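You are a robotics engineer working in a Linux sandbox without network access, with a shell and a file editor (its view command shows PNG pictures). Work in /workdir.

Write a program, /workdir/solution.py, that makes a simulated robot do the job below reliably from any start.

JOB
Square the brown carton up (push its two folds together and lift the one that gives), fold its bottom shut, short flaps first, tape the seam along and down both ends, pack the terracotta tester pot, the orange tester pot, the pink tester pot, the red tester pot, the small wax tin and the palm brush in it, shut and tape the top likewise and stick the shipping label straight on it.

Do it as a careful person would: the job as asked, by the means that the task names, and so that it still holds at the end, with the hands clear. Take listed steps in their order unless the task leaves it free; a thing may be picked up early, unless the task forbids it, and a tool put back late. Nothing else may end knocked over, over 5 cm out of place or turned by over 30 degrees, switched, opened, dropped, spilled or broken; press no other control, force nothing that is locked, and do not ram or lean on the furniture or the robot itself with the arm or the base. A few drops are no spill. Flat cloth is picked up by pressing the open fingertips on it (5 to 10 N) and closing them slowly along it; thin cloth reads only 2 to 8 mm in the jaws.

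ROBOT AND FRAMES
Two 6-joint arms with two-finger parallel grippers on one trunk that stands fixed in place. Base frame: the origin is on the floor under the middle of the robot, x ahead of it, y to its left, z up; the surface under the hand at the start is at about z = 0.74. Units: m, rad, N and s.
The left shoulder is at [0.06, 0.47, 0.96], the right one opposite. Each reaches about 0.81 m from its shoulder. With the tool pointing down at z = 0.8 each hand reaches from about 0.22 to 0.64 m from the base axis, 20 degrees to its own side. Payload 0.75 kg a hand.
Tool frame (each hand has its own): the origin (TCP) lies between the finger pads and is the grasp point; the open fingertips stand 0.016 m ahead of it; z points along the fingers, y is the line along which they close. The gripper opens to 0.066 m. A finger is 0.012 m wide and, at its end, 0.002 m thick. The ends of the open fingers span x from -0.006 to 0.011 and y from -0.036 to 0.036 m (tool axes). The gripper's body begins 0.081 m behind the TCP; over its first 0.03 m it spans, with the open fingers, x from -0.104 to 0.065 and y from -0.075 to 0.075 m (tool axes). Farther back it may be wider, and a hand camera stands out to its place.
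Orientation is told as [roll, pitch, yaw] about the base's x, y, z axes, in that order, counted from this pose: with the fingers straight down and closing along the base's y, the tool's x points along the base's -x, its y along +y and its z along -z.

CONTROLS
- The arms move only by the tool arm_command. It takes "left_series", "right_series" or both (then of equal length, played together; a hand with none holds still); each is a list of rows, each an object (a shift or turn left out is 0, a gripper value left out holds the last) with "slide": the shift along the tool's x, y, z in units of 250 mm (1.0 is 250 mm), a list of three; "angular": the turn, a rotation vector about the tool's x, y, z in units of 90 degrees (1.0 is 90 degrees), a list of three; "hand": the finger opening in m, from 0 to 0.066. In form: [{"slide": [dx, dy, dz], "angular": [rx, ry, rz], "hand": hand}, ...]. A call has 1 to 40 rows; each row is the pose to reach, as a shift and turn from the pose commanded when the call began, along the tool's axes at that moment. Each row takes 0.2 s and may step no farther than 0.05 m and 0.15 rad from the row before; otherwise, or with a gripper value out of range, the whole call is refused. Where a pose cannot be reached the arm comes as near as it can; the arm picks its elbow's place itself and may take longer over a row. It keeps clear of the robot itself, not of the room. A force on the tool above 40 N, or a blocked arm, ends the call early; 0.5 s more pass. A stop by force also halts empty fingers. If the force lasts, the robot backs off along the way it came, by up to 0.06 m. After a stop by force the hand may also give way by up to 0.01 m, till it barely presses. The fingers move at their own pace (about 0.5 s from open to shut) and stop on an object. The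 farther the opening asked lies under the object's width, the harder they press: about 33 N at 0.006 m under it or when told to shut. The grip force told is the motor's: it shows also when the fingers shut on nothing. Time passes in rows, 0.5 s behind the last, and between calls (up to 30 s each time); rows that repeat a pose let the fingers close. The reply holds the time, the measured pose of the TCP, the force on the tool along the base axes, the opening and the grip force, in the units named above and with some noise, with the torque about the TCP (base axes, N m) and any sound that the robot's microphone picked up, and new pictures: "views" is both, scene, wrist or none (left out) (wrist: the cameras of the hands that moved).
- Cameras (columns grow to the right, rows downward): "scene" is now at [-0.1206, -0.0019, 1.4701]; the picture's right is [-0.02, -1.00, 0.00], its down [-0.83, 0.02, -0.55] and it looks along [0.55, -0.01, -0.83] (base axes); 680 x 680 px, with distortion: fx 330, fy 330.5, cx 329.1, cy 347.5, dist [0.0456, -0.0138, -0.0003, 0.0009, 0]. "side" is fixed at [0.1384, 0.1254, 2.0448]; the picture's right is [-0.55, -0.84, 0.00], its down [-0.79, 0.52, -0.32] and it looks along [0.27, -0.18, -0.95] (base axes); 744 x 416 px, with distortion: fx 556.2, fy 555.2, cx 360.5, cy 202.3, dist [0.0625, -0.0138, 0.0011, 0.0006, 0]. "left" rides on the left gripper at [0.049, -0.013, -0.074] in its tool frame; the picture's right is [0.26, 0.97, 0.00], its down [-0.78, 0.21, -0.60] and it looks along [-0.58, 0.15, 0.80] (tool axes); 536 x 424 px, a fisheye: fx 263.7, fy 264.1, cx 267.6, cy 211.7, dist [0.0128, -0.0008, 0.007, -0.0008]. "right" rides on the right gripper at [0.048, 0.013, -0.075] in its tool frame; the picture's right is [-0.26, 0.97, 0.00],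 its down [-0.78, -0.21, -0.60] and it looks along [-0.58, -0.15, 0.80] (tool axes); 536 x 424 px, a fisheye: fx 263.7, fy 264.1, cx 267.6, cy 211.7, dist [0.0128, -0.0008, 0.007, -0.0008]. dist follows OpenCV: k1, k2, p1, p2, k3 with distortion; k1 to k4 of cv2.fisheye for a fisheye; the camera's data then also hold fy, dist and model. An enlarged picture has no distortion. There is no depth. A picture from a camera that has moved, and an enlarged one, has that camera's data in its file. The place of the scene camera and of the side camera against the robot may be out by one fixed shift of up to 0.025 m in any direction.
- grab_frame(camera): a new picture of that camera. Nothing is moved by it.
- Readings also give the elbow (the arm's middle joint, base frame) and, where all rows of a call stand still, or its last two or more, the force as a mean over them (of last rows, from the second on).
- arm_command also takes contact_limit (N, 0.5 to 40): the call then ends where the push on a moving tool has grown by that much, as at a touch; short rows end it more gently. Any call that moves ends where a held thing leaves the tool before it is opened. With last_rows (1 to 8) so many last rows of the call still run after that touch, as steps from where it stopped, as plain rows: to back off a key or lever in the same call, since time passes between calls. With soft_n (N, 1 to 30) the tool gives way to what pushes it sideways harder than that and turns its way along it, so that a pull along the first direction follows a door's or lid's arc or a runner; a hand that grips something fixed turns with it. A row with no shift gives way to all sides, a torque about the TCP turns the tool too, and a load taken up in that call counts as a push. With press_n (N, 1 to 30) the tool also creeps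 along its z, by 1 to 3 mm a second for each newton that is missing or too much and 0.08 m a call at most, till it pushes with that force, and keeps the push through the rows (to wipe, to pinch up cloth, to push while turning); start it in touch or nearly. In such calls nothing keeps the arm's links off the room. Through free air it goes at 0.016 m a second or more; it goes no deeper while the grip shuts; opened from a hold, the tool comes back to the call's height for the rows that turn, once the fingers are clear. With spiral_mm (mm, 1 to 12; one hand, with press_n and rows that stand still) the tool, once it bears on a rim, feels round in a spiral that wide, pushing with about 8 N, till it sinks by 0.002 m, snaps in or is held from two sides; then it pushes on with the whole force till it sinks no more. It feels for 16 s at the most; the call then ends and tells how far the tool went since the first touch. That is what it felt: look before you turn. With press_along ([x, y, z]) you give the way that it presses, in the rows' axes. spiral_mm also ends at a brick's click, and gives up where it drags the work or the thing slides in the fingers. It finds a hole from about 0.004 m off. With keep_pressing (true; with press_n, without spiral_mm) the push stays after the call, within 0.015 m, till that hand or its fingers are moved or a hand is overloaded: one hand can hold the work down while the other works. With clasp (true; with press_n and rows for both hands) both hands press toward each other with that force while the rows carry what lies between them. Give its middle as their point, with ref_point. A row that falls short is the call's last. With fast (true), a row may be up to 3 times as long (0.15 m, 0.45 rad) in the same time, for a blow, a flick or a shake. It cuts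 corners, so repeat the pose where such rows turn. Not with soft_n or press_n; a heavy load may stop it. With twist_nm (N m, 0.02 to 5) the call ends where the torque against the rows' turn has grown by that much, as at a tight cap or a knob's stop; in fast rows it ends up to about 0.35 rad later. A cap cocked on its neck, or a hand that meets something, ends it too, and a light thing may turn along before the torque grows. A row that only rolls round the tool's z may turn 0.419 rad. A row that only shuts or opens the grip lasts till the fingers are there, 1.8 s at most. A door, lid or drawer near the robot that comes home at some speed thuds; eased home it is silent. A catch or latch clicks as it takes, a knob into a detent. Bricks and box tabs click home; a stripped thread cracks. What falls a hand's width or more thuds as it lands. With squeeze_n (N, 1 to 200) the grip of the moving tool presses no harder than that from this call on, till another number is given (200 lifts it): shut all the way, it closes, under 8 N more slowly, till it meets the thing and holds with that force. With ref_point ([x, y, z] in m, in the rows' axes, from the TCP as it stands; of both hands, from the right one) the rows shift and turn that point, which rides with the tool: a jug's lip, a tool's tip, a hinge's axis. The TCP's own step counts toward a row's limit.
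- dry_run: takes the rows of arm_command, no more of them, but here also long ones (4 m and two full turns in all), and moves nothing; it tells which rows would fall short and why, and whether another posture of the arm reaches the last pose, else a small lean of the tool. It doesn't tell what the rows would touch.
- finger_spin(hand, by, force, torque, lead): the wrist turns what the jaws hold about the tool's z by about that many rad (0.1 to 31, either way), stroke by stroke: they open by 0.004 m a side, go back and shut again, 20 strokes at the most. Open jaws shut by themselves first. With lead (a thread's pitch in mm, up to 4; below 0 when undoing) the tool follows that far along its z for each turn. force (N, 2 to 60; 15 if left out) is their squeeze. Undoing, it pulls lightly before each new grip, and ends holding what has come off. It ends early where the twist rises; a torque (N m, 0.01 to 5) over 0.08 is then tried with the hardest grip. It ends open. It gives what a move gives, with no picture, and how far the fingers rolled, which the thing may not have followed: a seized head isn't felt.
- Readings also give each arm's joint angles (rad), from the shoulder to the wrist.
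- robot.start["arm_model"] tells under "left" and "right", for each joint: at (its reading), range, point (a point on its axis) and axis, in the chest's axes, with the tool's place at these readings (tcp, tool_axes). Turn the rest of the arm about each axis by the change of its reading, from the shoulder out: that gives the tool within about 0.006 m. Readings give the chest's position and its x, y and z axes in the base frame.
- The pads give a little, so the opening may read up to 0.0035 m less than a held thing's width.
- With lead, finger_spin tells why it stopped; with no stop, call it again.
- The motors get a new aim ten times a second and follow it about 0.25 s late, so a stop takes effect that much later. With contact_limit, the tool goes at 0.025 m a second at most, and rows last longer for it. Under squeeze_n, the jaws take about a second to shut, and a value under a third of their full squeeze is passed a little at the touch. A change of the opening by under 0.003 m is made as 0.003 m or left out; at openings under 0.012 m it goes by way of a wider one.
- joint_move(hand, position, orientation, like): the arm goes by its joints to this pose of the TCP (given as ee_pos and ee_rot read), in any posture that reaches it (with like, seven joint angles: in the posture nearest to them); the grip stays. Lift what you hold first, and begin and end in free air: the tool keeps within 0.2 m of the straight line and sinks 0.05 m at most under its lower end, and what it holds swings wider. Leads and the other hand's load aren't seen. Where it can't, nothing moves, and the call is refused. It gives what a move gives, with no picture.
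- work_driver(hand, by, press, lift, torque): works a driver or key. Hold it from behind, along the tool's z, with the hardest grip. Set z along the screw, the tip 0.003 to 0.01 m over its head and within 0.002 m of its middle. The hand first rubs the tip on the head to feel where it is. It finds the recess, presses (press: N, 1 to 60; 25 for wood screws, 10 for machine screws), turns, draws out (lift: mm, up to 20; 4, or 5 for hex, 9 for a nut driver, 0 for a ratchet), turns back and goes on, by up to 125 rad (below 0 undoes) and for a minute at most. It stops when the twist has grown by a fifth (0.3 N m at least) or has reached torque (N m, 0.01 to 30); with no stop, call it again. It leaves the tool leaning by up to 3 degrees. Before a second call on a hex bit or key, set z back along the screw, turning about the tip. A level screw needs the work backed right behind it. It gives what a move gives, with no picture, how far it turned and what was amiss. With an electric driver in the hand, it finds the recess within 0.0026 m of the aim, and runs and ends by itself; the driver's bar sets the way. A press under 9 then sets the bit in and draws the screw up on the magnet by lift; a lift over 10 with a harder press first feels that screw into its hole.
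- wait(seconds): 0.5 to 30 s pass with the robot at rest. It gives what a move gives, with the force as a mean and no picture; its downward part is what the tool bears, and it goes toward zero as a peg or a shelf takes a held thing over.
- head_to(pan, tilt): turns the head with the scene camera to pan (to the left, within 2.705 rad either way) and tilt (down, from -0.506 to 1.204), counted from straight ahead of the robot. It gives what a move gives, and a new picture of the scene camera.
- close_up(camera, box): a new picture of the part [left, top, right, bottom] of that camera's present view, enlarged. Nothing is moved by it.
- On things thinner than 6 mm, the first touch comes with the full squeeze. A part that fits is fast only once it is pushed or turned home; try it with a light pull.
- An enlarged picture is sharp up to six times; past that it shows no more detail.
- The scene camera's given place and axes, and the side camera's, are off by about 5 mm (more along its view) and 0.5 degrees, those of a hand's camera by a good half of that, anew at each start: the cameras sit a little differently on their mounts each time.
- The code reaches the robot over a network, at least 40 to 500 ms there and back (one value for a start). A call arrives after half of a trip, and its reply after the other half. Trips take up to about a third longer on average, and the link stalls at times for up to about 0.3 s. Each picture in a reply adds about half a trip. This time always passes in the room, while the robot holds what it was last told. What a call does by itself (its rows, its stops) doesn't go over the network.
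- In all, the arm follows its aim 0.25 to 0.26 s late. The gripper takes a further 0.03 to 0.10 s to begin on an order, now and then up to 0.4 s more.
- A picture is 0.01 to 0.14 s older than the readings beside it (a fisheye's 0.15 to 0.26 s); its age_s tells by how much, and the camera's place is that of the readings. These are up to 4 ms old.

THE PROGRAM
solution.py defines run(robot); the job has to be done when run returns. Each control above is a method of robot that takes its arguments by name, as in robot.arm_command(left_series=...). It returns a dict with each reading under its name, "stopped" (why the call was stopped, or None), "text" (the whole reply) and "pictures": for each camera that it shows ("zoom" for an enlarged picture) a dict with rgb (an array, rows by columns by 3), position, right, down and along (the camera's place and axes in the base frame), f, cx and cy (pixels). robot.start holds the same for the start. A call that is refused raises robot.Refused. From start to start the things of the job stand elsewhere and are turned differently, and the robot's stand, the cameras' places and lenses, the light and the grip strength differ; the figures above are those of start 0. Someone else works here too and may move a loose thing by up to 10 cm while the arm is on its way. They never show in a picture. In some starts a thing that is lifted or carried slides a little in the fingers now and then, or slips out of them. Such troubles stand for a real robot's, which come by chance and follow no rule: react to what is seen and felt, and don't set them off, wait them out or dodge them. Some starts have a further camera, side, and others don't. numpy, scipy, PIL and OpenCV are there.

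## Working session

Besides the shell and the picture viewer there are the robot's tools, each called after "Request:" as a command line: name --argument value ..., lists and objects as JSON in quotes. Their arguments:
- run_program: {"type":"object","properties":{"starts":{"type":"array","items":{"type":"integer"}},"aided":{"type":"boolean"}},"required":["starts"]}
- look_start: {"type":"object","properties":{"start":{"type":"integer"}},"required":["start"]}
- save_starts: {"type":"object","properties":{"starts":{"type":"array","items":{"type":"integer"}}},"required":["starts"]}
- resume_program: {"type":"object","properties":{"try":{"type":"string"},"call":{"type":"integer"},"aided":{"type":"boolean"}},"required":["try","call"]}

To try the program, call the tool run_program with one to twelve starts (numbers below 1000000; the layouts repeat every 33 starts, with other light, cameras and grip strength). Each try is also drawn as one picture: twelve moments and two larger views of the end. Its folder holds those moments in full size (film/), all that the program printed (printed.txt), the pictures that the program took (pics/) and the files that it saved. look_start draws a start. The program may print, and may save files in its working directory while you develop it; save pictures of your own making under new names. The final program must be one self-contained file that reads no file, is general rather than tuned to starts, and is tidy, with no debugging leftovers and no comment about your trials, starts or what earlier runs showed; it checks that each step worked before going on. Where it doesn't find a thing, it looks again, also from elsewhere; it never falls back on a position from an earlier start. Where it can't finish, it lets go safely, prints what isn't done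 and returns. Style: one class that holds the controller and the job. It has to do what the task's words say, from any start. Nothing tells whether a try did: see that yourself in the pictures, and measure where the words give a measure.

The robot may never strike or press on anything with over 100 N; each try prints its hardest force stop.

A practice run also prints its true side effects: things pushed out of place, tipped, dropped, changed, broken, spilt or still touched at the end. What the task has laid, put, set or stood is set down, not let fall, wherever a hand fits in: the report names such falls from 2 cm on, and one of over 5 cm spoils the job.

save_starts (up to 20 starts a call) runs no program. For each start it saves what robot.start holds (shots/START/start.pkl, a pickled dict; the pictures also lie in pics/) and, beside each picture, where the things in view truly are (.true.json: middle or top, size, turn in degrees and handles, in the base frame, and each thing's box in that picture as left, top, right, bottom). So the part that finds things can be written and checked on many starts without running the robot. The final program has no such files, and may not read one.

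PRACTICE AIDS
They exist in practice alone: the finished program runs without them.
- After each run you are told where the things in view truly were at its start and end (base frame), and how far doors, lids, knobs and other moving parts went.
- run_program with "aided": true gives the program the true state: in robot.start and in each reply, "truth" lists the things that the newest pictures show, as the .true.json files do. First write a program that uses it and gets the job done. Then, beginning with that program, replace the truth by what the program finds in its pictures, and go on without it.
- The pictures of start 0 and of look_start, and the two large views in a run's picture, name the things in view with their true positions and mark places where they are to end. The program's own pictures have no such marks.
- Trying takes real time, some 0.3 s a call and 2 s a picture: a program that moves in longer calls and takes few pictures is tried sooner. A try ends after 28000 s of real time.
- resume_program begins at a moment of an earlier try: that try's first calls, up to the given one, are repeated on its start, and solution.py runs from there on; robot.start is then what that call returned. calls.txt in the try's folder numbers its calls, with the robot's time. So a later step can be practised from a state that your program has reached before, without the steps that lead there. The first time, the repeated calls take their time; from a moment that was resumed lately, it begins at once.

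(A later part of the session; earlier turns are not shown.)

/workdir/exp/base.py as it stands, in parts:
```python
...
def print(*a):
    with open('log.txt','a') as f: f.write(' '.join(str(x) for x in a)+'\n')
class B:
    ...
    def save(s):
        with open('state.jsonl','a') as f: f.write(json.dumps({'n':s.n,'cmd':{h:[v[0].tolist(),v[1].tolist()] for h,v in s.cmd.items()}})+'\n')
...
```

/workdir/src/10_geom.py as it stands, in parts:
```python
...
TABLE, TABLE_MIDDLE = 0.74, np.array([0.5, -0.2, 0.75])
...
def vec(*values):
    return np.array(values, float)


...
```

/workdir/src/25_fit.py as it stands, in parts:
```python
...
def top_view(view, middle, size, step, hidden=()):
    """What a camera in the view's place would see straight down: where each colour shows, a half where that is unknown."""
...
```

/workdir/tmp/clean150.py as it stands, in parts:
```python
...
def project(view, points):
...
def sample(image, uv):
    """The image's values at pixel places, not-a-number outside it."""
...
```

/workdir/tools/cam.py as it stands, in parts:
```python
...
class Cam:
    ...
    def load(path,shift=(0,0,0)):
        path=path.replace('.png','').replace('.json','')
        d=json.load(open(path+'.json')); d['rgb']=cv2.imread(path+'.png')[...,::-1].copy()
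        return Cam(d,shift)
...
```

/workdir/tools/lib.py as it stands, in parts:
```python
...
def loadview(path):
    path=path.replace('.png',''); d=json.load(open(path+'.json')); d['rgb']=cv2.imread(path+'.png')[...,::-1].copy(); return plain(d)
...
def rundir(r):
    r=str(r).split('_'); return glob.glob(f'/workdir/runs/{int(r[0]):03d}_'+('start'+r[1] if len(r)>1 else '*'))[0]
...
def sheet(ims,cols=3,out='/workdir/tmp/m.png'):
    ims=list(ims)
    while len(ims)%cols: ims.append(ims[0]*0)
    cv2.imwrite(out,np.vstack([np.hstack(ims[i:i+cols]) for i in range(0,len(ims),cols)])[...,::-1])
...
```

View /workdir/runs/155_start31/film.png

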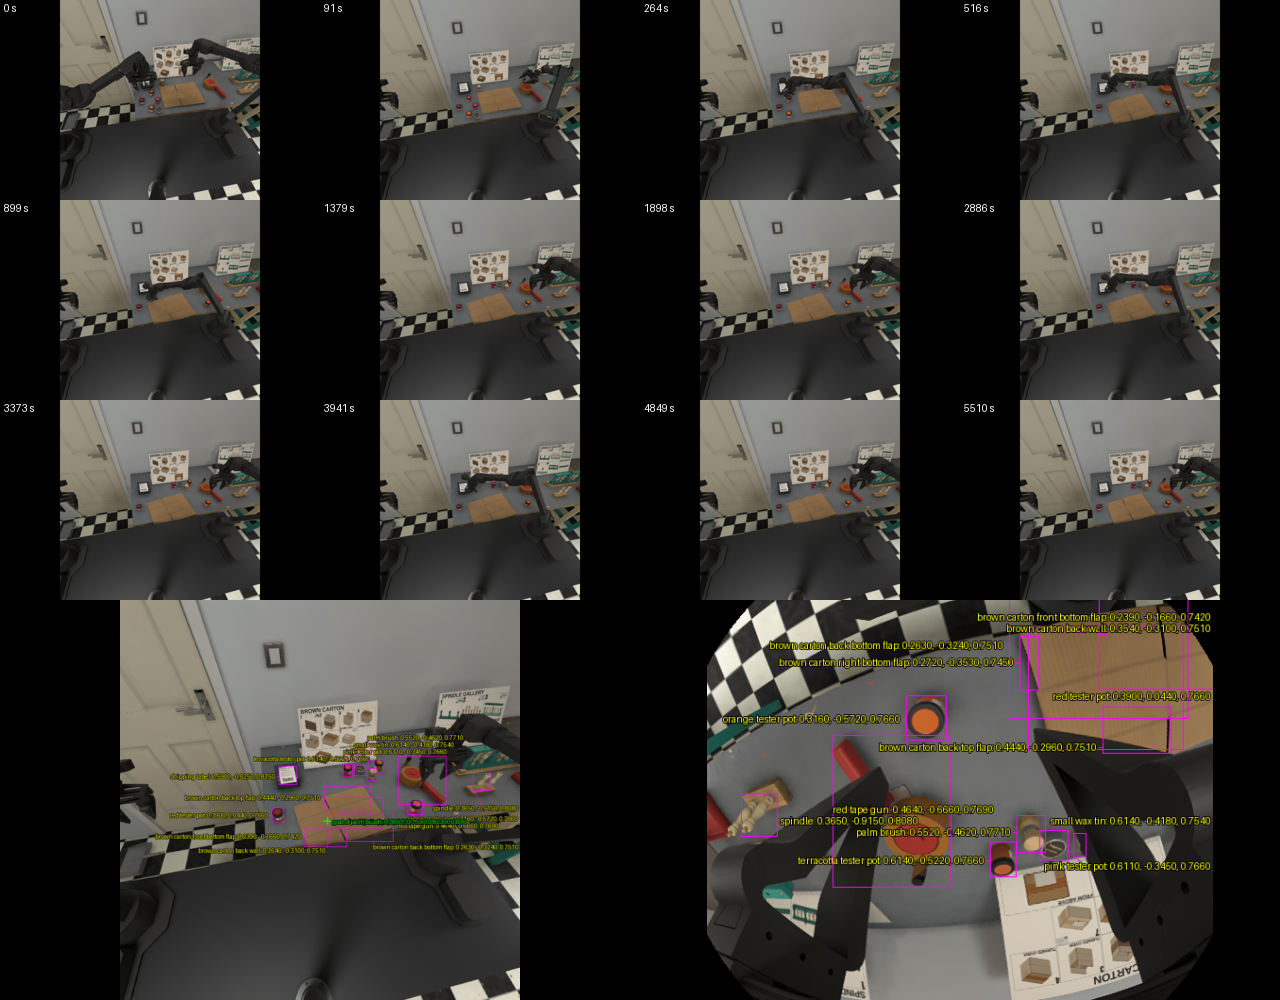

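```bash
cd /workdir; cat src/45_carry.py; sed -n 1,150p src/50_square.py
```

```text
    # ------------------------------------------------------------------ moving the things

    def box_ground(self, flaps=FLAP):
        return [] if self.rim is None else [block(self.rim, self.rim[2] + flaps, CARD, (LENGTH / 2, WIDTH / 2), self.axis)]

    def fixtures(self):
        """The label's feeder and the tape gun as it lies, as blocks."""
        blocks = []
        if self.label is not None:
            blocks += [block(self.label + 0.014 * heading(self.label[2]), LABEL_LEVEL, 0, (0.072, 0.06), heading(self.label[2]))]
        if self.gun is not None:
            roller, G = gun_pose(self.gun)
            blocks += [block(roller + G @ GUN_ROLL, 0.797, 0.054), block(roller + G @ vec(-0.23, 0.0345, 0), 0.785, 0, (0.065, 0.011), G[:, 0]),
                       block(roller + G @ vec(-0.03, 0.015, 0), 0.795, 0.02, (0.03, 0), G @ heading(-27))]
        return blocks

    def thing_ground(self, name):
        thing, place = THINGS[name], self.things[name]
        if len(place) == 2:
            return block(place, TABLE + thing.height, thing.width / 2)
        return block(place, TABLE + thing.width, 0, (thing.height / 2, thing.width / 2), heading(place[2]))

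    def hurdles(self, but=None):
        return self.box_ground() + self.fixtures() + [self.thing_ground(name) for name in self.things if name != but]

    @staticmethod
    def holding(name, place, R, up=0.0):
        """A waypoint that has the pads at the grip of a thing, so far above a place on the table."""
        level = THINGS[name].grip[1] if len(place) == 2 else THINGS[name].width / 2
        return level_of(place, TABLE + level + up) - R @ PAD, R

    @staticmethod
    def gape(name):
        return min(OPEN, THINGS[name].width + 0.015)

    def room_at(self, name, place, R):
        return clearance(hand_points(*self.holding(name, place, R), self.gape(name)), self.hurdles(name) + [PLATFORM])

    def way_in(self, name, place, R):
        """The shift from a thing to where the hand comes down: none, or back from whatever overhangs it."""
        return -0.04 * (self.room_at(name, place, R) < -0.004) * unit(level_of(R[:, 2], 0))[:len(place)]

    def grasp(self, hand, name, place, tilt, rise, slack=18, least=0.003):
        """The best axes of the tool, at a tilt, with which a hand can come down on a thing and lift it; None if there are none."""
        rated = []
        for aside in range(-180, 180, 6):
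            toward = bearing(level_of(place, 0) - SHOULDER[hand]) + aside
            askew = 0 if len(place) == 2 else abs(wrap(toward - place[2], 180))
            if askew <= slack:
                R = leaning(toward, tilt)
                path = [self.holding(name, place, R, up) for up in (rise, 0)]
                reach = min((path_margin(hand, q, path) for q in postures(hand, *path[0])[:1]), default=-1.0)
                room = self.room_at(name, place, R) if reach > 0.03 else -1.0
                if room > least and self.room_at(name, place + self.way_in(name, place, R), R) >= -0.004:
                    rated.append((min(room, 0.02) / 0.02 + min(reach, 0.2) / 0.4 - abs(aside) / 400 - askew / 40, R))
        return max(rated, key=lambda entry: entry[0], default=(0, None))[1]

    def pick(self, hand, name, R, rise):
        """Takes a thing by its grip, once the hand's camera has seen it there."""
        thing, over, place = THINGS[name], self.hurdles(), self.things.pop(name)
        back = self.way_in(name, place, R)
        self.approach({hand: [self.holding(name, place + back, R, up) for up in (max(rise, 0.09), 0.06)]}, self.gape(name), over)
        self.make_up(hand)
        eye = self.aim[hand][0] + R @ HAND_CAMERA
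        place = self.confirm(hand, name, lambda x: thing_parts(name, x, eye), place, TABLE + thing.height / 2, 0.2)
        self.follow({hand: [self.holding(name, place + back, R, 0.035)]}, speed=0.08)
        self.make_up(hand)
        self.follow({hand: [self.holding(name, at, R) for at in [place + back] * int(back.any()) + [place]]}, speed=0.06)
        self.grip(hand, 0.0, squeeze_n=22)
        if not thing.grip[0] - 0.009 < self.opening(hand) < thing.width + 0.006:
            raise RuntimeError(f"the fingers missed the {name}")
        self.carried, self.slipped = (hand, name, place + back, R), None
        self.ease(hand)
        self.follow({hand: [self.holding(name, place + back, R, 0.02)]}, speed=0.05)
        self.follow({hand: [self.holding(name, place + back, R, rise)]}, speed=0.12)

    def lower(self, hand, name, place, R, rise, floor=0.0):
        """Takes a held thing over a place and lowers it till it rests; gives the height at which it does."""
        def at(up):
            return self.holding(name, place, R, up)

        self.swing({hand: [at(rise), at(floor)]}, speed=0.15, over=self.hurdles())
        self.make_up(hand)
        for up in (0.075, 0.055, 0.04, 0.025, 0.012, 0.001, -0.009, -0.016):
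            if floor + up < rise:
                self.follow({hand: [at(floor + up)]}, speed=0.08 if up > 0.07 else 0.04)
                if up > 0.07:
                    self.make_up(hand)
                elif self.held_back(hand)[2] > 0.007:
                    up += self.held_back(hand)[2]
                    self.follow({hand: [at(floor + up - 0.002)]})
                    break
        return floor + up

    def release(self, hand, name, rise):
        if self.opening(hand) < 0.02:
            raise RuntimeError(f"the {name} was lost")
        self.grip(hand, THINGS[name].width + 0.009, squeeze_n=200)
        self.carried = None
        self.shift(hand, rise * Z, speed=0.1)
        self.ease(hand)

    def put(self, hand, name, place, R):
        self.release(hand, name, 0.09 - self.lower(hand, name, place, R, 0.035))
        self.things[name] = place

    def free_spots(self, name, zones):
        """Places on the bare table, clear of zones, where a thing can stand or lie as it does."""
        others = self.hurdles(name)
        leftmost = max([self.label[1] + 0.03] + [place[1] for place in self.things.values()])
        turns = [()] if len(self.things[name]) == 2 else range(0, 180, 20)
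        for top in self.table_views(TABLE):
            bare = cv2.blur(top["seen"]["table"], (33, 33))[::10, ::10] > 0.9
            for spot in top["grid"][::10, ::10][bare]:
                if 0.285 < spot[0] < 0.62 and spot[1] < leftmost and clearance(spot[None], zones) > 0 and clearance(spot[None], others) > 0.05:
                    yield from (np.r_[spot[:2], yaw] for yaw in turns)

    def shift_thing(self, name, spots):
        """Sets a thing on the first of the spots that a hand can take it to."""
        def takings(least):
            every = [(hand, tilt, self.grasp(hand, name, self.things[name], tilt, 0.09, least=least))
                     for hand in HANDS for tilt in (15, 30, 38, 46, 54)]
            return [way for way in every if way[2] is not None]

        ways = takings(0.003) or takings(-0.004) or takings(-0.01) or takings(-0.02)
        for spot in spots:
            for hand, tilt, taking in ways:
                putting = self.grasp(hand, name, spot, tilt, 0.09, 3)
                if putting is not None:
                    self.pick(hand, name, taking, 0.035)
                    self.put(hand, name, spot, putting)
                    return self.park(hand, over=self.hurdles())
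        raise RuntimeError(f"no hand can move the {name} aside")

    # ------------------------------------------------------------------ squaring the carton up

    def tip_of(self, hand):
        p, R = self.pose(hand)
        return p + R @ TIP

    def flat_way(self, place):
        """The ground that the flat carton sweeps on its way to a place, with that where the box is worked on, as blocks."""
        way = [self.flat + t * vec(*(place - self.flat)[:2], wrap(place[2] - self.flat[2])) for t in np.linspace(0.15, 1, 7)]
        return [block(at, 1.0, 0, ((LENGTH + WIDTH) / 2, HEIGHT / 2 + FLAP), heading(at[2])) for at in way]

    def rate_place(self, place):
        """What speaks against squaring the carton at a place, and the things that are in the way of it."""
        left, right, corner = fold_holds(place)
        paths = {"left": [left(-0.012, 0.1), left(-0.012, 0), left(SHOVE, 0.01, 50)],
                 "right": [right(0.392, 0.1), right(0.39, 0), corner(55, 0), corner(95, 0, slid=SHOVE), corner(133, 0, slid=SHOVE, tilt=0)]}
        reach = min(best_margin(hand, [path]) for hand, path in paths.items())
        if reach < 0.05:
            return np.inf, []
        lowest = [left(-0.012, 0), left(0.03, 0.009, 30), left(0.06, 0.009, 38), right(0.39, 0)]
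        hands = np.concatenate([hand_points(*waypoint[:2], 0.04) for waypoint in lowest])
        way = self.flat_way(place)
        outlines = np.concatenate([outline(ground) for ground in way])
        room = min(clearance(np.r_[hands, outlines], self.fixtures()), max(outline(way[0])[:, 0].max(), 0.6) + 0.01 - outlines[:, 0].max())
        names = [name for name, spot in self.things.items() if clearance(hands, [self.thing_ground(name)]) < 0.016
                 or clearance(level_of(spot, TABLE)[None], way + WORK_GROUND) < THINGS[name].width / 2 + 0.025]
        return len(names) + abs(place[2] + 72) / 15 + 5 * max(0.2 - reach, 0) + 400 * max(0.01 - room, 0) + 20 * max(0.35 - left(0, 0)[0][0], 0), names

    def make_room(self):
        """Chooses where to square the carton, takes the things out of the way and drags it there."""
        def can_stand_up(place):
            centre = level_of(place, TABLE + WIDTH / 2) + 0.03 * heading(place[2])
            return best_margin("right", standing_up(centre, heading(place[2] + 4), TABLE + HEIGHT / 2 + FLAP)) > 0.1

        self.find_flat()
        self.find_things()
        places = [vec(*(vec(x, y, 0) + (LENGTH + WIDTH) / 2 * heading(yaw))[:2], yaw)
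                  for x in np.arange(0.32, 0.41, 0.02) for y in np.arange(-0.1, 0.07, 0.015) for yaw in (-66, -73, -80)]
        places.sort(key=lambda place: self.rate_place(place)[0] + np.linalg.norm((place - self.flat)[:2]))
        place = next(filter(can_stand_up, places))
        zones = [(*ground[:3], 0.055, 1.0) for ground in self.flat_way(place) + WORK_GROUND]
        zones += [block(place - 0.235 * heading(place[2]), 1.0, 0.095), block(place + 0.22 * heading(place[2]), 1.0, 0.11),
                  block(self.gun - 0.04 * heading(self.gun[2]), 1.0, 0.11)]
        for name in sorted(self.rate_place(place)[1], key=lambda name: self.things[name][1]):
            spots = self.free_spots(name, zones)
            self.shift_thing(name, sorted(spots, key=lambda spot: np.linalg.norm(spot[:2] - self.things[name][:2])))
        self.move_flat(place)

    def move_flat(self, place):
        """Drags and turns the flat carton by turns, so that it keeps to the straight way."""
        start, angle, behind = self.flat, max(abs(wrap(place[2] - self.flat[2])), 1), 1
        for _ in range(30):
            self.find_flat()
            left = wrap(place[2] - self.flat[2])
            behind = np.clip((abs(left) - 16) / angle, 0, behind)
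            shift = level_of(place + behind * (start - place) - self.flat, 0)
            if np.linalg.norm(shift) > (0.03 if abs(left) > 4 else 0.008) and abs(left) < behind * angle + 18:
                self.drag_flat(shift * min(0.055 / np.linalg.norm(shift), 1))
            elif abs(left) > 4:
                self.turn_flat(np.clip(left, -16, 16))
            else:
                return
            self.park("right", over=self.hurdles())
        raise RuntimeError("the flat carton didn't follow the hand")

    def drag_flat(self, shift):
        """The right fingertips press on the flat carton's middle and slide it."""
        def right(t, up, push=None):
            return tipped(level_of(self.flat, TABLE + FLAT_TOP + up) + t * shift, TOOL_DOWN, 0.01, push)

        self.approach({"right": [right(0, 0.1), right(0, 0.01)]}, 0.01, self.hurdles())
        self.follow({"right": [right(0, 0, -6 * Z), right(0, 0, 2.5 * unit(shift) - 6 * Z), right(1, 0), right(1, 0),
                               right(1, 0, -6 * Z), right(1, 0.01, 0), right(1, 0.06)]}, speed=0.05)

    def turn_flat(self, angle):
        """The right fingertips push the flat carton's edge near one end, so that it turns about a point near the other."""
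        def pushes(end, tilt):
            side, axes = -end * np.sign(angle), turn(Z, self.flat[2])
            pivot = level_of(self.flat, TABLE) - end * 0.09 * axes[:, 0]
            return [reaching("right", pivot + turn(Z, t * angle * (1 if end > 0 else 0.55)) @ axes @ vec(end * 0.23, side * (HEIGHT / 2 + FLAP + gap), up), tilt, 0.0)
                    for t, gap, up in ((0, 0.022, 0.1), (0, 0.02, 0.005), (0, 0.004, 0.005), (0.5, 0.004, 0.005),
                                       (1, 0.004, 0.005), (1, 0.015, 0.006), (1, 0.018, 0.06))]

        def rating(path):
            points = np.concatenate([hand_points(*waypoint[:2], 0.0) for waypoint in path[1:5]])
            room = clearance(points, [PLATFORM] + self.hurdles())
            return min(self.posture_for("right", path)[0], 5 * room, 0.63 - path[1][0][0], 0.1)

        path = max((pushes(end, tilt) for tilt in (5, 20, 35) for end in (1, -1)), key=rating)
        self.approach({"right": path[:2]}, 0.0, self.hurdles(), speed=0.1)
        self.make_up("right")
        self.follow({"right": path[2:]}, speed=0.05)

    def open_carton(self, poke):
        """Pushes the folds together, lifts the raised one and shoves the carton along till its walls stand."""
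        left, right, corner = fold_holds(self.flat)
        self.swing({"left": [left(-0.012, 0.1), left(-0.01, 0), left(SHOVE, 0, 50)],
                    "right": [right(0.392, 0.1), right(0.38, 0), right(0.33, 0.16), right(0.22, 0.12)]}, 0.03)
        self.check_flat()
        self.follow({"left": [left(-0.012, 0.02), left(-0.01, 0.003)], "right": [right(0.39, 0.02), right(0.388, 0.004)]}, speed=0.08)
        self.follow({"left": [left(-0.01, 0.001, push=-3 * Z)], "right": [right(0.388, 0.001, push=-3 * Z)]}, speed=0.03)
        floor = self.tip_of("left")[2] - TABLE
        level = self.tip_of("right")[2] - TABLE - abs(self.pose("right")[1][2, 1]) * 0.015 + poke
        corner = fold_holds(self.flat, level)[2]
        self.follow({"left": [left(-0.01, floor, push=0), left(-0.004, floor)],
                     "right": [right(0.388, level, push=0), right(0.381, level)]}, speed=0.03)
        self.follow({"left": [left(0.004, floor)], "right": [corner(2, 0.042)]}, speed=0.04)
        self.follow({"right": [corner(9, 0.042), corner(16, 0.03), corner(24, 0.018), corner(35, 0.008), corner(45, 0.006)]}, speed=0.04)
        if (self.tip_of("right") - self.tip_of("left")) @ heading(self.flat[2]) > 0.353:
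            self.follow({"right": [corner(angle, -0.004) for angle in (35, 20, 2)] + [right(0.395, level), right(0.395, 0.1)]}, speed=0.04)
            raise RuntimeError("the folds didn't give")
        self.rim, self.axis = level_of(self.flat + 0.03 * heading(self.flat[2]), TABLE), heading(self.flat[2])
        self.follow({"left": [left(slid - 0.002, floor + rise, tilt) for slid, rise, tilt in
                              ((0.004, 0, 20), (0, 0.009, 22), (0.03, 0.009, 30), (0.06, 0.009, 38), (0.09, 0.009, 46), (SHOVE, 0.009, 50))],
                     "right": [corner(angle, 0.004, down, slid) for angle, down, slid in
                               ((55, 0.002, 0), (56, 0.002, 0), (66, 0.004, 0.03), (76, 0.006, 0.06), (86, 0.006, 0.09), (95, 0.006, SHOVE))]},
                    speed=0.05)
        self.bend_walls(level)

    def reopen_carton(self):
        """Takes a carton that has sprung half shut between its folds again."""
        self.flat = np.r_[(self.rim + (WIDTH / 2 * (1 - sin(self.skew)) - SHOVE) * self.axis)[:2], bearing(self.axis)]
        left, _, corner = fold_holds(self.flat)
        raising = [corner(angle, 0.004, 0.005, SHOVE) for angle in np.linspace(90 - self.skew, 95, 6)]
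        self.approach({"left": [left(SHOVE - 0.04, 0.1, 45), left(SHOVE - 0.025, 0.01, 50), left(SHOVE - 0.002, 0.01, 50)],
                       "right": [corner(90 - self.skew, -0.02, down, SHOVE) for down in (-0.06, 0.005)] + raising[:1]},
                      0.03, self.box_ground(0), speed=0.06)
        self.follow({"right": raising[1:]}, speed=0.05)
        self.bend_walls(0.009)

    def bend_walls(self, level):
        """The right fingertips take the raised walls over from the left ones and hold them past square, so that they stay."""
        def on_top(angle, push, up=0.0):
            return corner(angle, 0, -0.003 - up, SHOVE, push=-push * Z, tilt=-3)

        left, _, corner = fold_holds(self.flat, level)
        self.follow({"right": [corner(100, 0.004, 0.006, SHOVE, push=-6 * Z), on_top(100, 9), on_top(103, 13)]})
        self.follow({"left": [left(SHOVE - 0.04, 0.02, 50), left(SHOVE - 0.06, 0.08, 45), left(SHOVE - 0.16, 0.2, 20)]})
        if self.held_back("right")[2] < -0.015:
            raise RuntimeError("the carton sprang back")
        self.follow({"right": [on_top(110, 9), on_top(120, 5), on_top(127, 3), on_top(133, 2.5)]}, speed=0.05)
        self.call("wait", seconds=30)
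        self.follow({"right": [on_top(125, 0), on_top(115, 0), on_top(105, 0, 0.004), on_top(100, 0, 0.06)]}, speed=0.05)
        self.park()

    # ------------------------------------------------------------------ turning the carton

    def lay_down(self):
        """Clasps the box between level fingertips, off its middle so that its weight helps, and lays it on its far side."""
```

```bash
cd /workdir; cat > tmp/ends.py <<'E'
import sys,glob,os
from PIL import Image, ImageDraw
run=sys.argv[1]; starts=sys.argv[2:]
W=420
out=Image.new('RGB',(W*3,W*((len(starts)+2)//3)))
for i,s in enumerate(starts):
    f=sorted(glob.glob(f'runs/{run}_start{s}/pics/*_zoom.png'),key=lambda f:int(os.path.basename(f).split('_')[0]))[-1]
    im=Image.open(f).convert('RGB'); im.thumbnail((W,W)); im=im.resize((W,int(W*im.height/im.width)))
    ImageDraw.Draw(im).text((4,4),s+' '+os.path.basename(f),fill=(255,255,0))
    out.paste(im,(W*(i%3),W*(i//3)))
out.save('tmp/ends.png')
E
python3 tmp/ends.py 155 23 24 25 26 27 28 29 30 32; head -c 1500 runs/155_start31/calls.txt; sed -n 1,60p tools/pic.py
```

```text
1 0.9 s joint_move
2 1.9 s joint_move
3 6.5 s arm_command
4 7.4 s joint_move
5 9.8 s arm_command
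6 10.8 s joint_move
7 12.1 s head_to
8 12.7 s close_up
9 18.6 s arm_command
10 19.6 s joint_move
11 19.8 s grab_frame
12 24.2 s arm_command
13 25.2 s joint_move
14 25.4 s grab_frame
15 27.7 s arm_command
16 28.6 s joint_move
17 28.9 s grab_frame
18 36.6 s arm_command
19 37.6 s joint_move
20 37.8 s grab_frame
21 40.5 s arm_command
22 41.5 s joint_move
23 41.7 s grab_frame
24 45.4 s arm_command
25 46.4 s joint_move
26 46.6 s grab_frame
27 55.6 s arm_command
28 60.3 s arm_command
29 61.3 s joint_move
30 69.4 s arm_command
31 70.9 s arm_command
32 71.9 s joint_move
33 72.1 s grab_frame
34 77.0 s arm_command
35 78.0 s joint_move
36 78.2 s grab_frame
37 83.5 s arm_command
38 84.5 s joint_move
39 84.8 s grab_frame
40 90.9 s arm_command
41 91.8 s joint_move
42 92.1 s grab_frame
43 99.4 s arm_command
44 100.4 s joint_move
45 100.7 s grab_frame
46 109.6 s arm_command
47 111.0 s arm_command
48 112.0 s joint_move
49 112.2 s grab_frame
50 119.2 s arm_command
51 120.1 s joint_move
52 120.4 s close_up
53 120.8 s close_up
54 126.1 s close_up
55 126.5 s close_up
56 128.8 s close_up
57 129.3 s close_up
58 129.7 s close_up
59 130.9 s close_up
60 131.3 s close_up
61 131.9 s close_up
62 132.3 s close_up
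63 132.7 s close_up
64 133.2 s close_up
65 133.7 s close_up
66 134.2 s close_up
67 134.7 s close_up
68 135.2 s close_up
69 137.6 s close_up
70 138.0 s close_up
71 143.3 s arm_command
72 144.3 s joint_m# pic.py RUN_START call... : zoom pictures taken at (or last before) these calls
from tools.lib import *
def zooms(r):
    d=rundir(r); first=min(states(r)); cl=[int(l.split()[0]) for l in open(d+'/calls.txt') if 'close_up' in l and int(l.split()[0])>first]
    return dict(zip(cl,sorted(glob.glob(d+'/pics/*zoom.png'),key=lambda f:int(os.path.basename(f).split('_')[0]))))
if __name__=='__main__':
    ims=[]; size=int(os.environ.get('S',400))
    for a in sys.argv[1:]:
        if '_' in a: r=a; z=zooms(r); continue
        n=max(k for k in z if k<=int(a)); im=cv2.resize(cv2.imread(z[n])[...,::-1],(size,size),interpolation=cv2.INTER_AREA); cv2.putText(im,f'{r} {n}',(5,15),0,.5,(0,255,0)); ims.append(im)
    sheet(ims,min(len(ims),int(os.environ.get('C',3))))
```

View /workdir/tmp/ends.png

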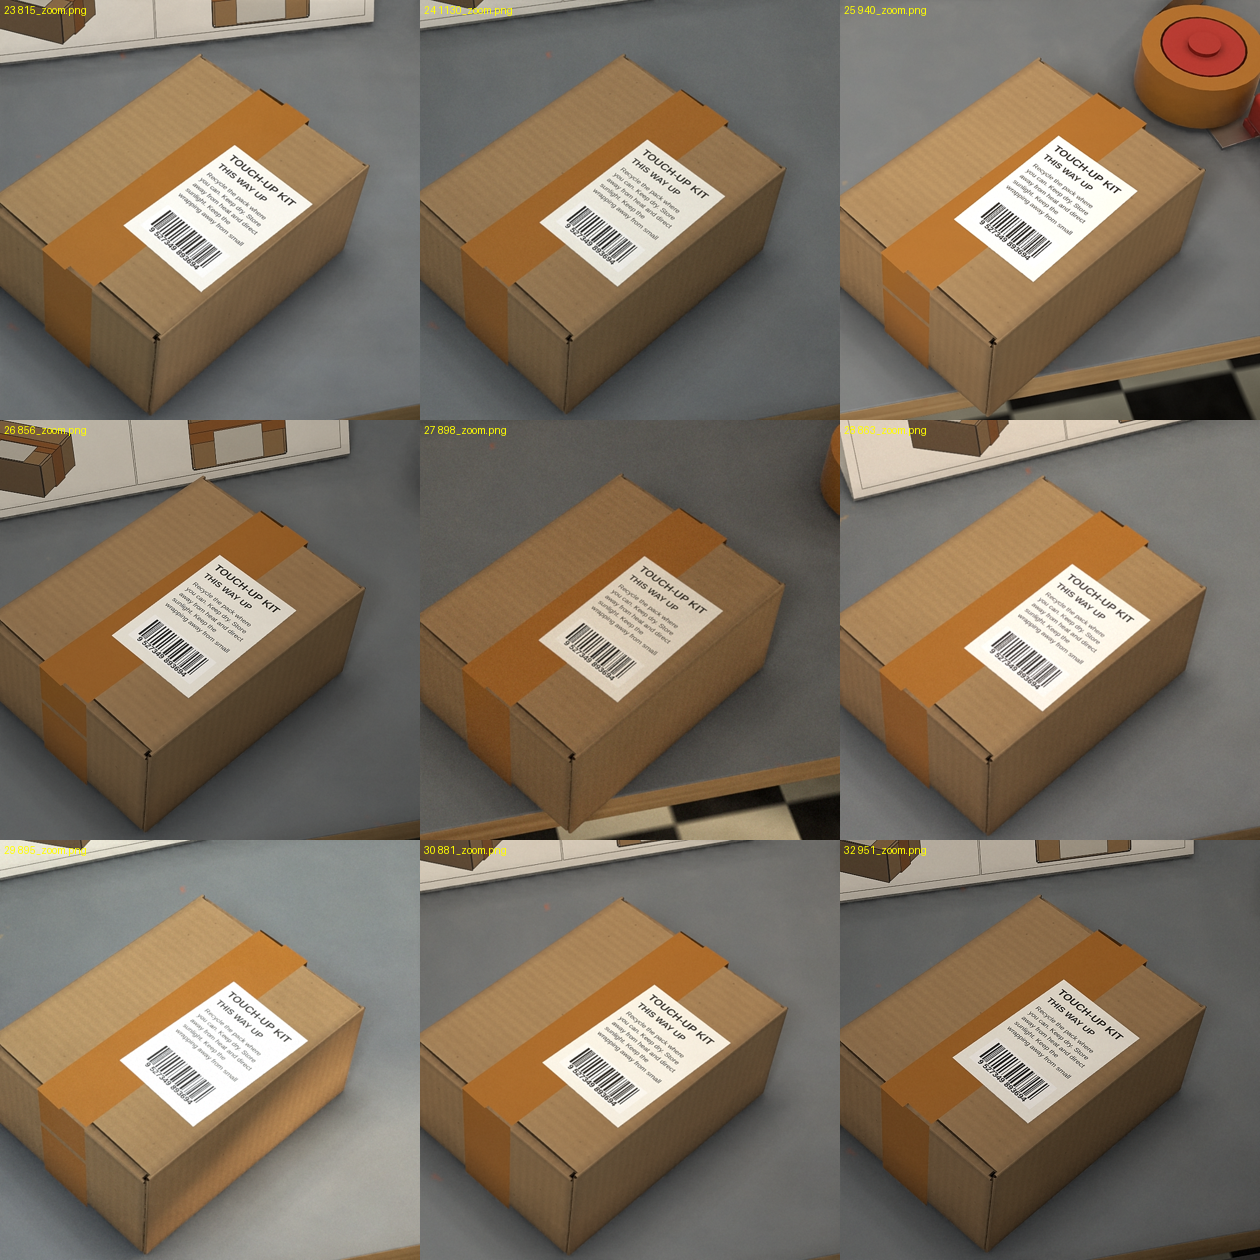

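```bash
cd /workdir
sed -n '/def find_flat/,/def check_flat/p' src/40_look.py; sed -n '/^def find_flat/,/^def /p' src/*.py | head -50; cat tools/lib.py | head -70; cat exp/dev.py | head -80; cat b.sh
```

```text
    def find_flat(self):
        for size in (0.62, 1.3):
            view = self.look_close(level_of(self.flat, TABLE), size)
            place = find_flat(view, self.arms())
            if place is not None:
                self.flat = place
                return view
        raise RuntimeError("the flat carton is not to be seen")

    def check_flat(self):
def find_flat(view, hidden):
    """The flat carton's middle and the heading from its low fold to its raised one; None if it isn't in view."""
    turns = [vec(*TABLE_MIDDLE[:2], yaw) for yaw in range(-180, 0, 5)]
    place = search(card_view(view, TABLE_MIDDLE, 1.2, 0.005, hidden), flat_parts, turns)[1]
    place, quality = fit([card_view(view, level_of(place, TABLE + 0.01), 0.52, 0.0013, hidden)], flat_parts, place, (0.02, 0.02, 8))
    axes, along, across = turn(Z, place[2]), np.arange(-0.05, 0.0501, 0.001), np.r_[-0.12:-0.06:0.005, 0.06:0.12:0.005]
    strips = level_of(place, TABLE + FLAT_TOP) + along[:, None, None] * axes[:, 0] + across[None, :, None] * axes[:, 1]
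    light = np.nan_to_num(sample(smooth(view), project(view, strips))).sum(axis=-1).mean(axis=1)
    slots = cv2.blur(light[None], (25, 1))[0] - cv2.blur(light[None], (5, 1))[0]
    place[2] += 180 * (slots[along > 0.02].max() > slots[along < -0.02].max())
    return place if quality > 0.6 else None

class CartonJob:
    """The controller of the two arms and the steps of the job."""

    def __init__(self, robot):
        self.robot = robot
        self.now = robot.start
        self.errors = dict.fromkeys(CAMERAS, Errors(np.zeros(6), np.zeros(6), np.zeros(3)))
        self.aim = {hand: self.pose(hand) for hand in HANDS}
        self.sent = dict(self.aim)
        self.q = {hand: self.joints(hand) for hand in HANDS}
        self.way = {hand: np.zeros(6) for hand in HANDS}
        self.push = {hand: np.zeros(3) for hand in HANDS}
        self.trim = {hand: np.zeros(3) for hand in HANDS}
        self.contact, self.felt = dict.fromkeys(HANDS, TIP), np.zeros(3)
        self.heard, self.tables, self.lens, self.backdrop = [], {}, None, None
        self.things, self.packed, self.box, self.filled = {}, [], [], np.zeros(len(PLACES))
        self.carried, self.slipped, self.upset = None, None, False
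        self.gun, self.gun_home, self.gun_away, self.in_hand = None, None, False, None
        self.flat = self.label = self.rim = self.axis = self.skew = None

    # ------------------------------------------------------------------ moving

    def call(self, name, **arguments):
        reply = getattr(self.robot, name)(**arguments)
        if "left_ee_pos" in reply:
            self.now = reply
        for line in reply["text"].splitlines():
            self.heard += line[7:].split(", ") if line.startswith("heard: ") else []
        return reply

    def take_hold(self):
        """Commands each hand to where it is, so that the commanded pose is known."""
        for hand in HANDS:
            self.start_afresh(hand)
            self.set_joints(hand)

    def start_afresh(self, hand):
        self.aim[hand], self.sent[hand] = self.pose(hand), self.read_pose(hand)
import glob,json,pickle,sys,os,time
for f in sorted(glob.glob('/workdir/src/[0-8]*.py')): pass
exec(''.join(open(f).read() for f in sorted(glob.glob('/workdir/src/[0-8]*.py'))))
np.set_printoptions(precision=3,suppress=True,linewidth=170)
def plain(pic):
    v=dict(pic); v['p']=np.array(pic['position'],float); u,_,w=np.linalg.svd(np.array([pic['right'],pic['down'],pic['along']],float).T); v['R']=u@w; return v
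def loadview(path):
    path=path.replace('.png',''); d=json.load(open(path+'.json')); d['rgb']=cv2.imread(path+'.png')[...,::-1].copy(); return plain(d)
def truth(s):
    T={}
    for f in sorted(glob.glob(f'/workdir/shots/{s}/pics/*.true.json')):
        for t in json.load(open(f))['things']: T[t['name'].replace('brown carton ','')]=t
    return T
def rundir(r):
    r=str(r).split('_'); return glob.glob(f'/workdir/runs/{int(r[0]):03d}_'+('start'+r[1] if len(r)>1 else '*'))[0]
def states(r):
    S={}
    with open(rundir(r)+'/state.pk','rb') as f:
        while True:
            try: k,s=pickle.load(f)
            except EOFError: return S
            S[k]=s
def errs(d): return {c:Errors(*t) for c,t in d['errors'].items()} if 'errors' in d else {c:Errors(d['mounts'][c],d['offsets'].get(c),np.zeros(3)) for c in CAMERAS}
def runview(r,name,st,table=None):
    v=loadview(glob.glob(rundir(r)+f'/pics/*{name}*.png')[0]); v['camera']='scene'; v['q']=None
    set_place(v,errs(st)); v['table']=table if table is not None else table_colour(v); return v
def overlay(v,parts,mid,size,px=500,hidden=()):
    top=top_view(v,mid,size,size/px,hidden); im=np.nan_to_num(sample(v['rgb'].astype(np.float32),project(v,top['grid'])))
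    im=(255*(im/255)**.75*np.where(top['known'],1,.6)[...,None]).astype(np.uint8)
    for c,m in painted(top,parts).items():
        e=(m-cv2.erode(m,np.ones((3,3))))>0; im[e]=(0,255,255) if c!='any' else (0,255,0)
    return np.ascontiguousarray(im[:px,:px][::-1,::-1])
def sheet(ims,cols=3,out='/workdir/tmp/m.png'):
    ims=list(ims)
    while len(ims)%cols: ims.append(ims[0]*0)
    cv2.imwrite(out,np.vstack([np.hstack(ims[i:i+cols]) for i in range(0,len(ims),cols)])[...,::-1])
def runtruth(r):
    T={}
    with open(rundir(r)+'/truth.pk','rb') as f:
        while True:
            try: n,t=pickle.load(f)
            except EOFError: return T
            for k,v in t.items(): T.setdefault(k,v)
def truths(r):
    T={}
    with open(rundir(r)+'/truth.pk','rb') as f:
        while True:
            try: n,t=pickle.load(f)
            except EOFError: return T
            T[n]=t
NAMES={'terracotta pot':'terracotta tester pot','orange pot':'orange tester pot','pink pot':'pink tester pot','red pot':'red tester pot','wax tin':'small wax tin','palm brush':'palm brush'}
def surveyviews(r):
    d=rundir(r); s=int(d.split('start')[1]); st=pickle.load(open(f'/workdir/shots/{s}/start.pkl','rb')); V=[]
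    z=sorted(glob.glob(d+'/pics/*zoom.png')); v=loadview(z[0]); v.update(camera='scene',q=None); V.append(v)
    for h in HANDS:
        p0,R0=arm_chain(h,np.delete(st[h+'_joint angles'],2)*JOINT_SIGN[h])[:2]; c=plain(st['pictures'][h])
        p0,R0=vec(*st[h+'_ee_pos']),Rotation.from_euler('xyz',st[h+'_ee_rot']).as_matrix()@TOOL_DOWN
        mR=R0.T@c['R']; mp=R0.T@(c['p']-p0)
        for f in [f for f in sorted(glob.glob(d+f'/pics/*_{h}.png')) if z[0]<f<z[1]]:
            v=loadview(f); R=v['R']@mR.T; v.update(camera=h,q=postures(h,v['p']-R@mp,R)[0]); V.append(v)
    return V
def trueflat(T):
    t=T['inside']; c=vec(*t['top'][:2],.74)+0.045*heading(t['yaw']+90)
    if 'brown carton' in T: c=vec(*T['brown carton']['centre'][:2],.74)
    yaw=t['yaw']; ax=[v['axis'] for k,v in T.items() if k.endswith('wall')]
    yaw=yaw+wrap(bearing(ax[0])+90-yaw,180); return vec(*(c+.08*heading(yaw))[:2],yaw)

import json, pickle, time
DRY=False
np.set_printoptions(precision=3,suppress=True,linewidth=170)
def log(*a):
    with open('log.txt','a') as f: f.write(' '.join(str(x) for x in a)+'\n')
def err(a,t): return '' if t is None else 'err %d %d %.1f'%(*mm((a-t)[:2]),wrap(a[2]-t[2],180))
def mm(v): return np.round(np.asarray(v,float)*1000).astype(int)
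NAMES={'terracotta tester pot':'terracotta pot','orange tester pot':'orange pot','pink tester pot':'pink pot','red tester pot':'red pot','small wax tin':'wax tin','palm brush':'palm brush'}
_fit=fit; LF=(np.zeros(4),0)
def fit(*a,**k):
    global LF
    LF=_fit(*a,**k); return LF
class Dev(CartonJob):
    SKIP=('measure_gun','turn_corner','swing','roll_on','play','tip_of','robot','now','T','watch','follow','approach','roll')
    watch=None; quiet=True; rolling=False
    def follow(s,*a,**k):
        r=super().follow(*a,**k)
        if s.watch: s.zoom(*s.watch)
        if s.rolling and 'right' in a[0]: roller(s)
        return r
    def __init__(s,robot):
        s.n=0; s.T={}; s.t0=time.time()
        super().__init__(robot)
        if RESUME:
            d=pickle.loads(RESUME); s.__dict__.update(d); s.box=d.get('box',[]); s.errors={c:Errors(*t) for c,t in d['errors'].items()} if 'errors' in d else {c:Errors(d['mounts'][c],d['offsets'].get(c),np.zeros(3)) for c in CAMERAS}; s.gun_home=d.get('gun_home',s.gun); s.gun_away=d.get('gun_away',s.in_hand is not None); s.quiet=True; s.rolling=False; s.t0=time.time(); s.things={n:(p[:2] if len(p)==3 and p[2]==TABLE else p) for n,p in s.things.items()}
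            if s.backdrop: s.backdrop['mask']=cv2.imdecode(np.frombuffer(s.backdrop['png'],np.uint8),0).astype(np.float32)
    def dump(s):
        d={k:v for k,v in s.__dict__.items() if k not in s.SKIP}
        d['errors']={c:tuple(e) for c,e in s.errors.items()}
        if d.get('backdrop'):
            k=d['backdrop']; k.setdefault('png',None); k['png']=k['png'] or cv2.imencode('.png',k['mask'].astype(np.uint8))[1].tobytes(); d['backdrop']={n:k[n] for n in ('p','R','f','cx','cy','png')}
        def strip(v):
            if isinstance(v,dict): return {k:(strip(x) if k!='rgb' else np.zeros(x.shape[:2]+(0,),np.uint8)) for k,x in v.items() if k!='smooth'}
            return v
        with open('state.pk','ab') as f: pickle.dump((s.n,pickle.dumps(strip(d))),f)
    def call(s,name,**a):
        s.dump(); h=len(s.heard)
        r=super().call(name,**a); s.n+=1
        if DRY: s.heard.append('rip')
        if r.get('truth') is not None and r.get('pictures'):
            s.T={t['name'].replace('brown carton ',''):t for t in r['truth']}
            with open('truth.pk','ab') as f: pickle.dump((s.n,s.T),f)
        if name=='arm_command':
            extra=[l[:160] for l in r['text'].split('\n') if not l.startswith(('time_s','left_','right_','chest','head pan','left joints','right joints','stops so','heard'))]
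            if any(extra): log(f'   #{s.n}',extra)
        if s.heard[h:] and not s.rolling and (not s.quiet or set(s.heard[h:])-{'rip'}): log(f'   #{s.n} heard',s.heard[h:])
        return r
    def state(s,h):
        p,R=s.pose(h); L=s.now
        log(f"#{s.n} t={L['time_s']:.0f} {h[0]} tip={p+R@TIP} d={mm(s.held_back(h))} dR={np.round(np.degrees(rotvec(R@s.aim[h][1].T))).astype(int)} F={np.round(L[h+'_force']).astype(int)} o={L[h+'_opening']*1000:.1f} g={L[h+'_grasp_force']:.0f}")
    def play(s,rows,**o):
        super().play(rows,**o)
        if not s.quiet:
            for h in rows: s.state(h)
    def set_joints(s,h):
        j=s.joints(h); t=s.now['time_s']; q=s.q[h]; super().set_joints(h); far=np.abs(j+s.errors[h].joints-q).max()
        if far>.2 or s.now['stopped']: log(f"#{s.n} joints {h[0]} by {far:.2f} in {s.now['time_s']-t:.1f}s",mm(s.held_back(h)),s.now['stopped'] or '')
    def zoom(s,P,size):
        v=s.look_close(np.array(P,float),size); s.rolling or s.truth(); return v
    def truth(s):
        T=s.T
        if T: log(f'  @{s.n}',' | '.join(f"{n} {t.get('centre',t.get('top'))} y{t.get('yaw')} t{t.get('tilt')}" for n,t in T.items() if n in('brown carton','red tape gun')),'|',
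            ' '.join(f"{n[0].upper()}{n.split()[1][0]}={t['now']:.0f}" for n,t in sorted(T.items()) if 'now' in t and n.split()[0] in('left','right','front','back')))
    def find_flat(s):
        v=super().find_flat(); t=trueflat(s); log(f'  #{s.n} flat',s.flat,err(s.flat,t)); return v
    def find_gun(s):
        s.gq=''
        try: r=super().find_gun()
        finally: log('  gunq',s.gq,{k:v for k,v in s.T.get('red tape gun',{}).items() if k in('centre','yaw','tilt')})
        t=truegun(s); log(f'  #{s.n} gun',s.gun,r[0],err(s.gun,t)); return r
    def spot_gun(s,*a):
        r=super().spot_gun(*a); s.gq+=' %d'%(100*r[0]); return r
    def find_label(s):
        super().find_label(); t=s.T.get('shipping label'); log(f'  #{s.n} label',s.label,err(s.label,t and vec(*t['centre'][:2],t['yaw']+90)))
    def look_close(s,*a):
        v=super().look_close(*a); s.TT={**getattr(s,'TT',{}),**{NAMES[k]:t for k,t in s.T.items() if k in NAMES}}; return v
    def find_things(s,*a):
        s.seeks=''
        try: super().find_things(*a)
#!/bin/bash
# b.sh expfile [run[_startN] call]
cd /workdir
python3 - "$@" <<'P'
import sys,pickle,glob
a=sys.argv[1:]; R=None
if len(a)>1:
    r=a[1].split('_'); d=glob.glob(f'runs/{int(r[0]):03d}_'+('start'+r[1] if len(r)>1 else '*'))[0]; n=int(a[2])
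    with open(d+'/state.pk','rb') as f:
        while True:
            try: k,s=pickle.load(f)
            except EOFError: break
            if k==n: R=s
    assert R; print(d,n)
src=''.join(open(f).read() for f in sorted(glob.glob('src/[0-8]*.py')))
open('solution.py','w').write(src+f'\nRESUME={R!r}\n'+open('exp/dev.py').read()+open('exp/'+a[0]+'.py').read())
P
[ -n "$2" ] && python3 tools/dry.py
```

```bash
cd /workdir; python3 - <<'E'
import glob,os,json
fs=sorted(glob.glob('runs/155_start31/pics/*_zoom.png'),key=lambda f:int(os.path.basename(f).split('_')[0]))
print(len(fs)); print([int(os.path.basename(f).split('_')[0]) for f in fs][:140])
print(json.load(open(fs[50][:-3]+'json')))
cl=[(int(l.split()[0]),float(l.split()[1])) for l in open('runs/155_start31/calls.txt') if 'close_up' in l]
print(len(cl),cl[:140])
E
```

```text
333
[9, 66, 67, 68, 70, 71, 72, 73, 74, 75, 76, 77, 78, 80, 81, 82, 83, 84, 85, 86, 114, 115, 142, 143, 170, 171, 197, 198, 225, 233, 241, 248, 257, 266, 275, 284, 293, 301, 310, 319, 327, 336, 345, 353, 362, 370, 379, 387, 396, 404, 413, 421, 430, 438, 447, 455, 464, 472, 489, 490, 491, 492, 493, 494, 495, 496, 497, 498, 499, 525, 533, 541, 550, 558, 566, 575, 583, 591, 600, 608, 616, 625, 633, 641, 650, 658, 666, 675, 683, 691, 699, 708, 716, 724, 732, 741, 749, 757, 765, 782, 783, 784, 785, 786, 787, 788, 789, 790, 791, 799, 807, 816, 824, 832, 840, 848, 857, 865, 873, 881, 890, 898, 906, 914, 922, 931, 939, 947, 955, 963, 972, 980, 988, 996, 1004, 1012, 1021, 1029, 1045, 1046]
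{'position': [-0.1157, -0.0185, 1.4775], 'right': [-0.1988, -0.98, 0.0], 'down': [-0.7689, 0.156, -0.6201], 'along': [0.6077, -0.1233, -0.7845], 'f': 999.0, 'cx': 213.8, 'cy': 280.9, 'age_s': 0.098}
333 [(8, 12.7), (52, 120.4), (53, 120.8), (54, 126.1), (55, 126.5), (56, 128.8), (57, 129.3), (58, 129.7), (59, 130.9), (60, 131.3), (61, 131.9), (62, 132.3), (63, 132.7), (64, 133.2), (65, 133.7), (66, 134.2), (67, 134.7), (68, 135.2), (69, 137.6), (70, 138.0), (94, 172.3), (95, 172.7), (119, 211.1), (120, 211.4), (144, 252.1), (145, 252.4), (169, 292.6), (170, 292.9), (194, 335.1), (201, 350.9), (208, 367.1), (215, 382.7), (223, 404.9), (231, 425.7), (239, 446.7), (247, 467.6), (255, 488.6), (263, 509.8), (271, 531.0), (279, 552.0), (287, 573.0), (295, 594.2), (303, 615.2), (311, 636.2), (319, 657.2), (327, 678.0), (335, 699.0), (343, 720.2), (351, 741.3), (359, 762.3), (367, 783.3), (375, 804.2), (383, 825.2), (391, 846.2), (399, 867.2), (407, 888.6), (415, 909.7), (423, 930.7), (439, 959.3), (440, 959.8), (441, 960.2), (442, 960.7), (443, 961.2), (444, 961.7), (445, 962.1), (446, 962.8), (447, 963.2), (448, 965.2), (449, 965.6), (474, 1002.2), (482, 1023.2), (490, 1044.3), (498, 1065.3), (506, 1086.4), (514, 1107.5), (522, 1128.5), (530, 1149.5), (538, 1170.5), (546, 1191.6), (554, 1212.6), (562, 1233.5), (570, 1254.5), (578, 1275.5), (586, 1296.5), (594, 1317.4), (602, 1338.4), (610, 1359.5), (618, 1380.6), (626, 1401.7), (634, 1422.6), (642, 1443.6), (650, 1465.0), (658, 1486.0), (666, 1507.0), (674, 1528.0), (682, 1549.1), (690, 1570.1), (698, 1590.9), (706, 1611.9), (722, 1640.3), (723, 1640.9), (724, 1641.3), (725, 1641.7), (726, 1642.2), (727, 1642.7), (728, 1643.2), (729, 1643.7), (730, 1644.2), (731, 1646.6), (739, 1667.7), (747, 1688.9), (755, 1709.9), (763, 1731.0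), (771, 1752.0), (779, 1773.3), (787, 1794.3), (795, 1815.2), (803, 1836.2), (811, 1857.2), (819, 1878.1), (827, 1899.2), (835, 1920.4), (843, 1941.4), (851, 1962.4), (859, 1983.5), (867, 2004.5), (875, 2025.7), (883, 2046.6), (891, 2067.7), (899, 2088.7), (907, 2109.7), (915, 2130.8), (923, 2151.8), (931, 2172.7), (939, 2193.8), (947, 2214.7), (955, 2235.8), (963, 2256.8), (979, 2285.5), (980, 2286.0)]
```

```bash
cd /workdir; cat > tmp/f31.py <<'E'
from tools.lib import *
r=sys.argv[1]; ids=list(map(int,sys.argv[2:]))
ims=[]
for i in ids:
    v=loadview(glob.glob(rundir(r)+f'/pics/{i:03d}_zoom.png')[0])
    top=top_view(dict(v,table=np.ones(3)),vec(0.42,-0.22,TABLE),0.7,0.7/400,()) 
    im=np.nan_to_num(sample(v['rgb'].astype(np.float32),project(v,top['grid'])))
    im=np.ascontiguousarray((255*(im/255)**.75).astype(np.uint8)[:400,:400][::-1,::-1]); cv2.putText(im,str(i),(5,15),0,.5,(0,255,0)); ims.append(im)
sheet(ims,3)
E
./py tmp/f31.py 155_31 225 233 241 248 257 266 275 319 472
```

```text
(no output)
```

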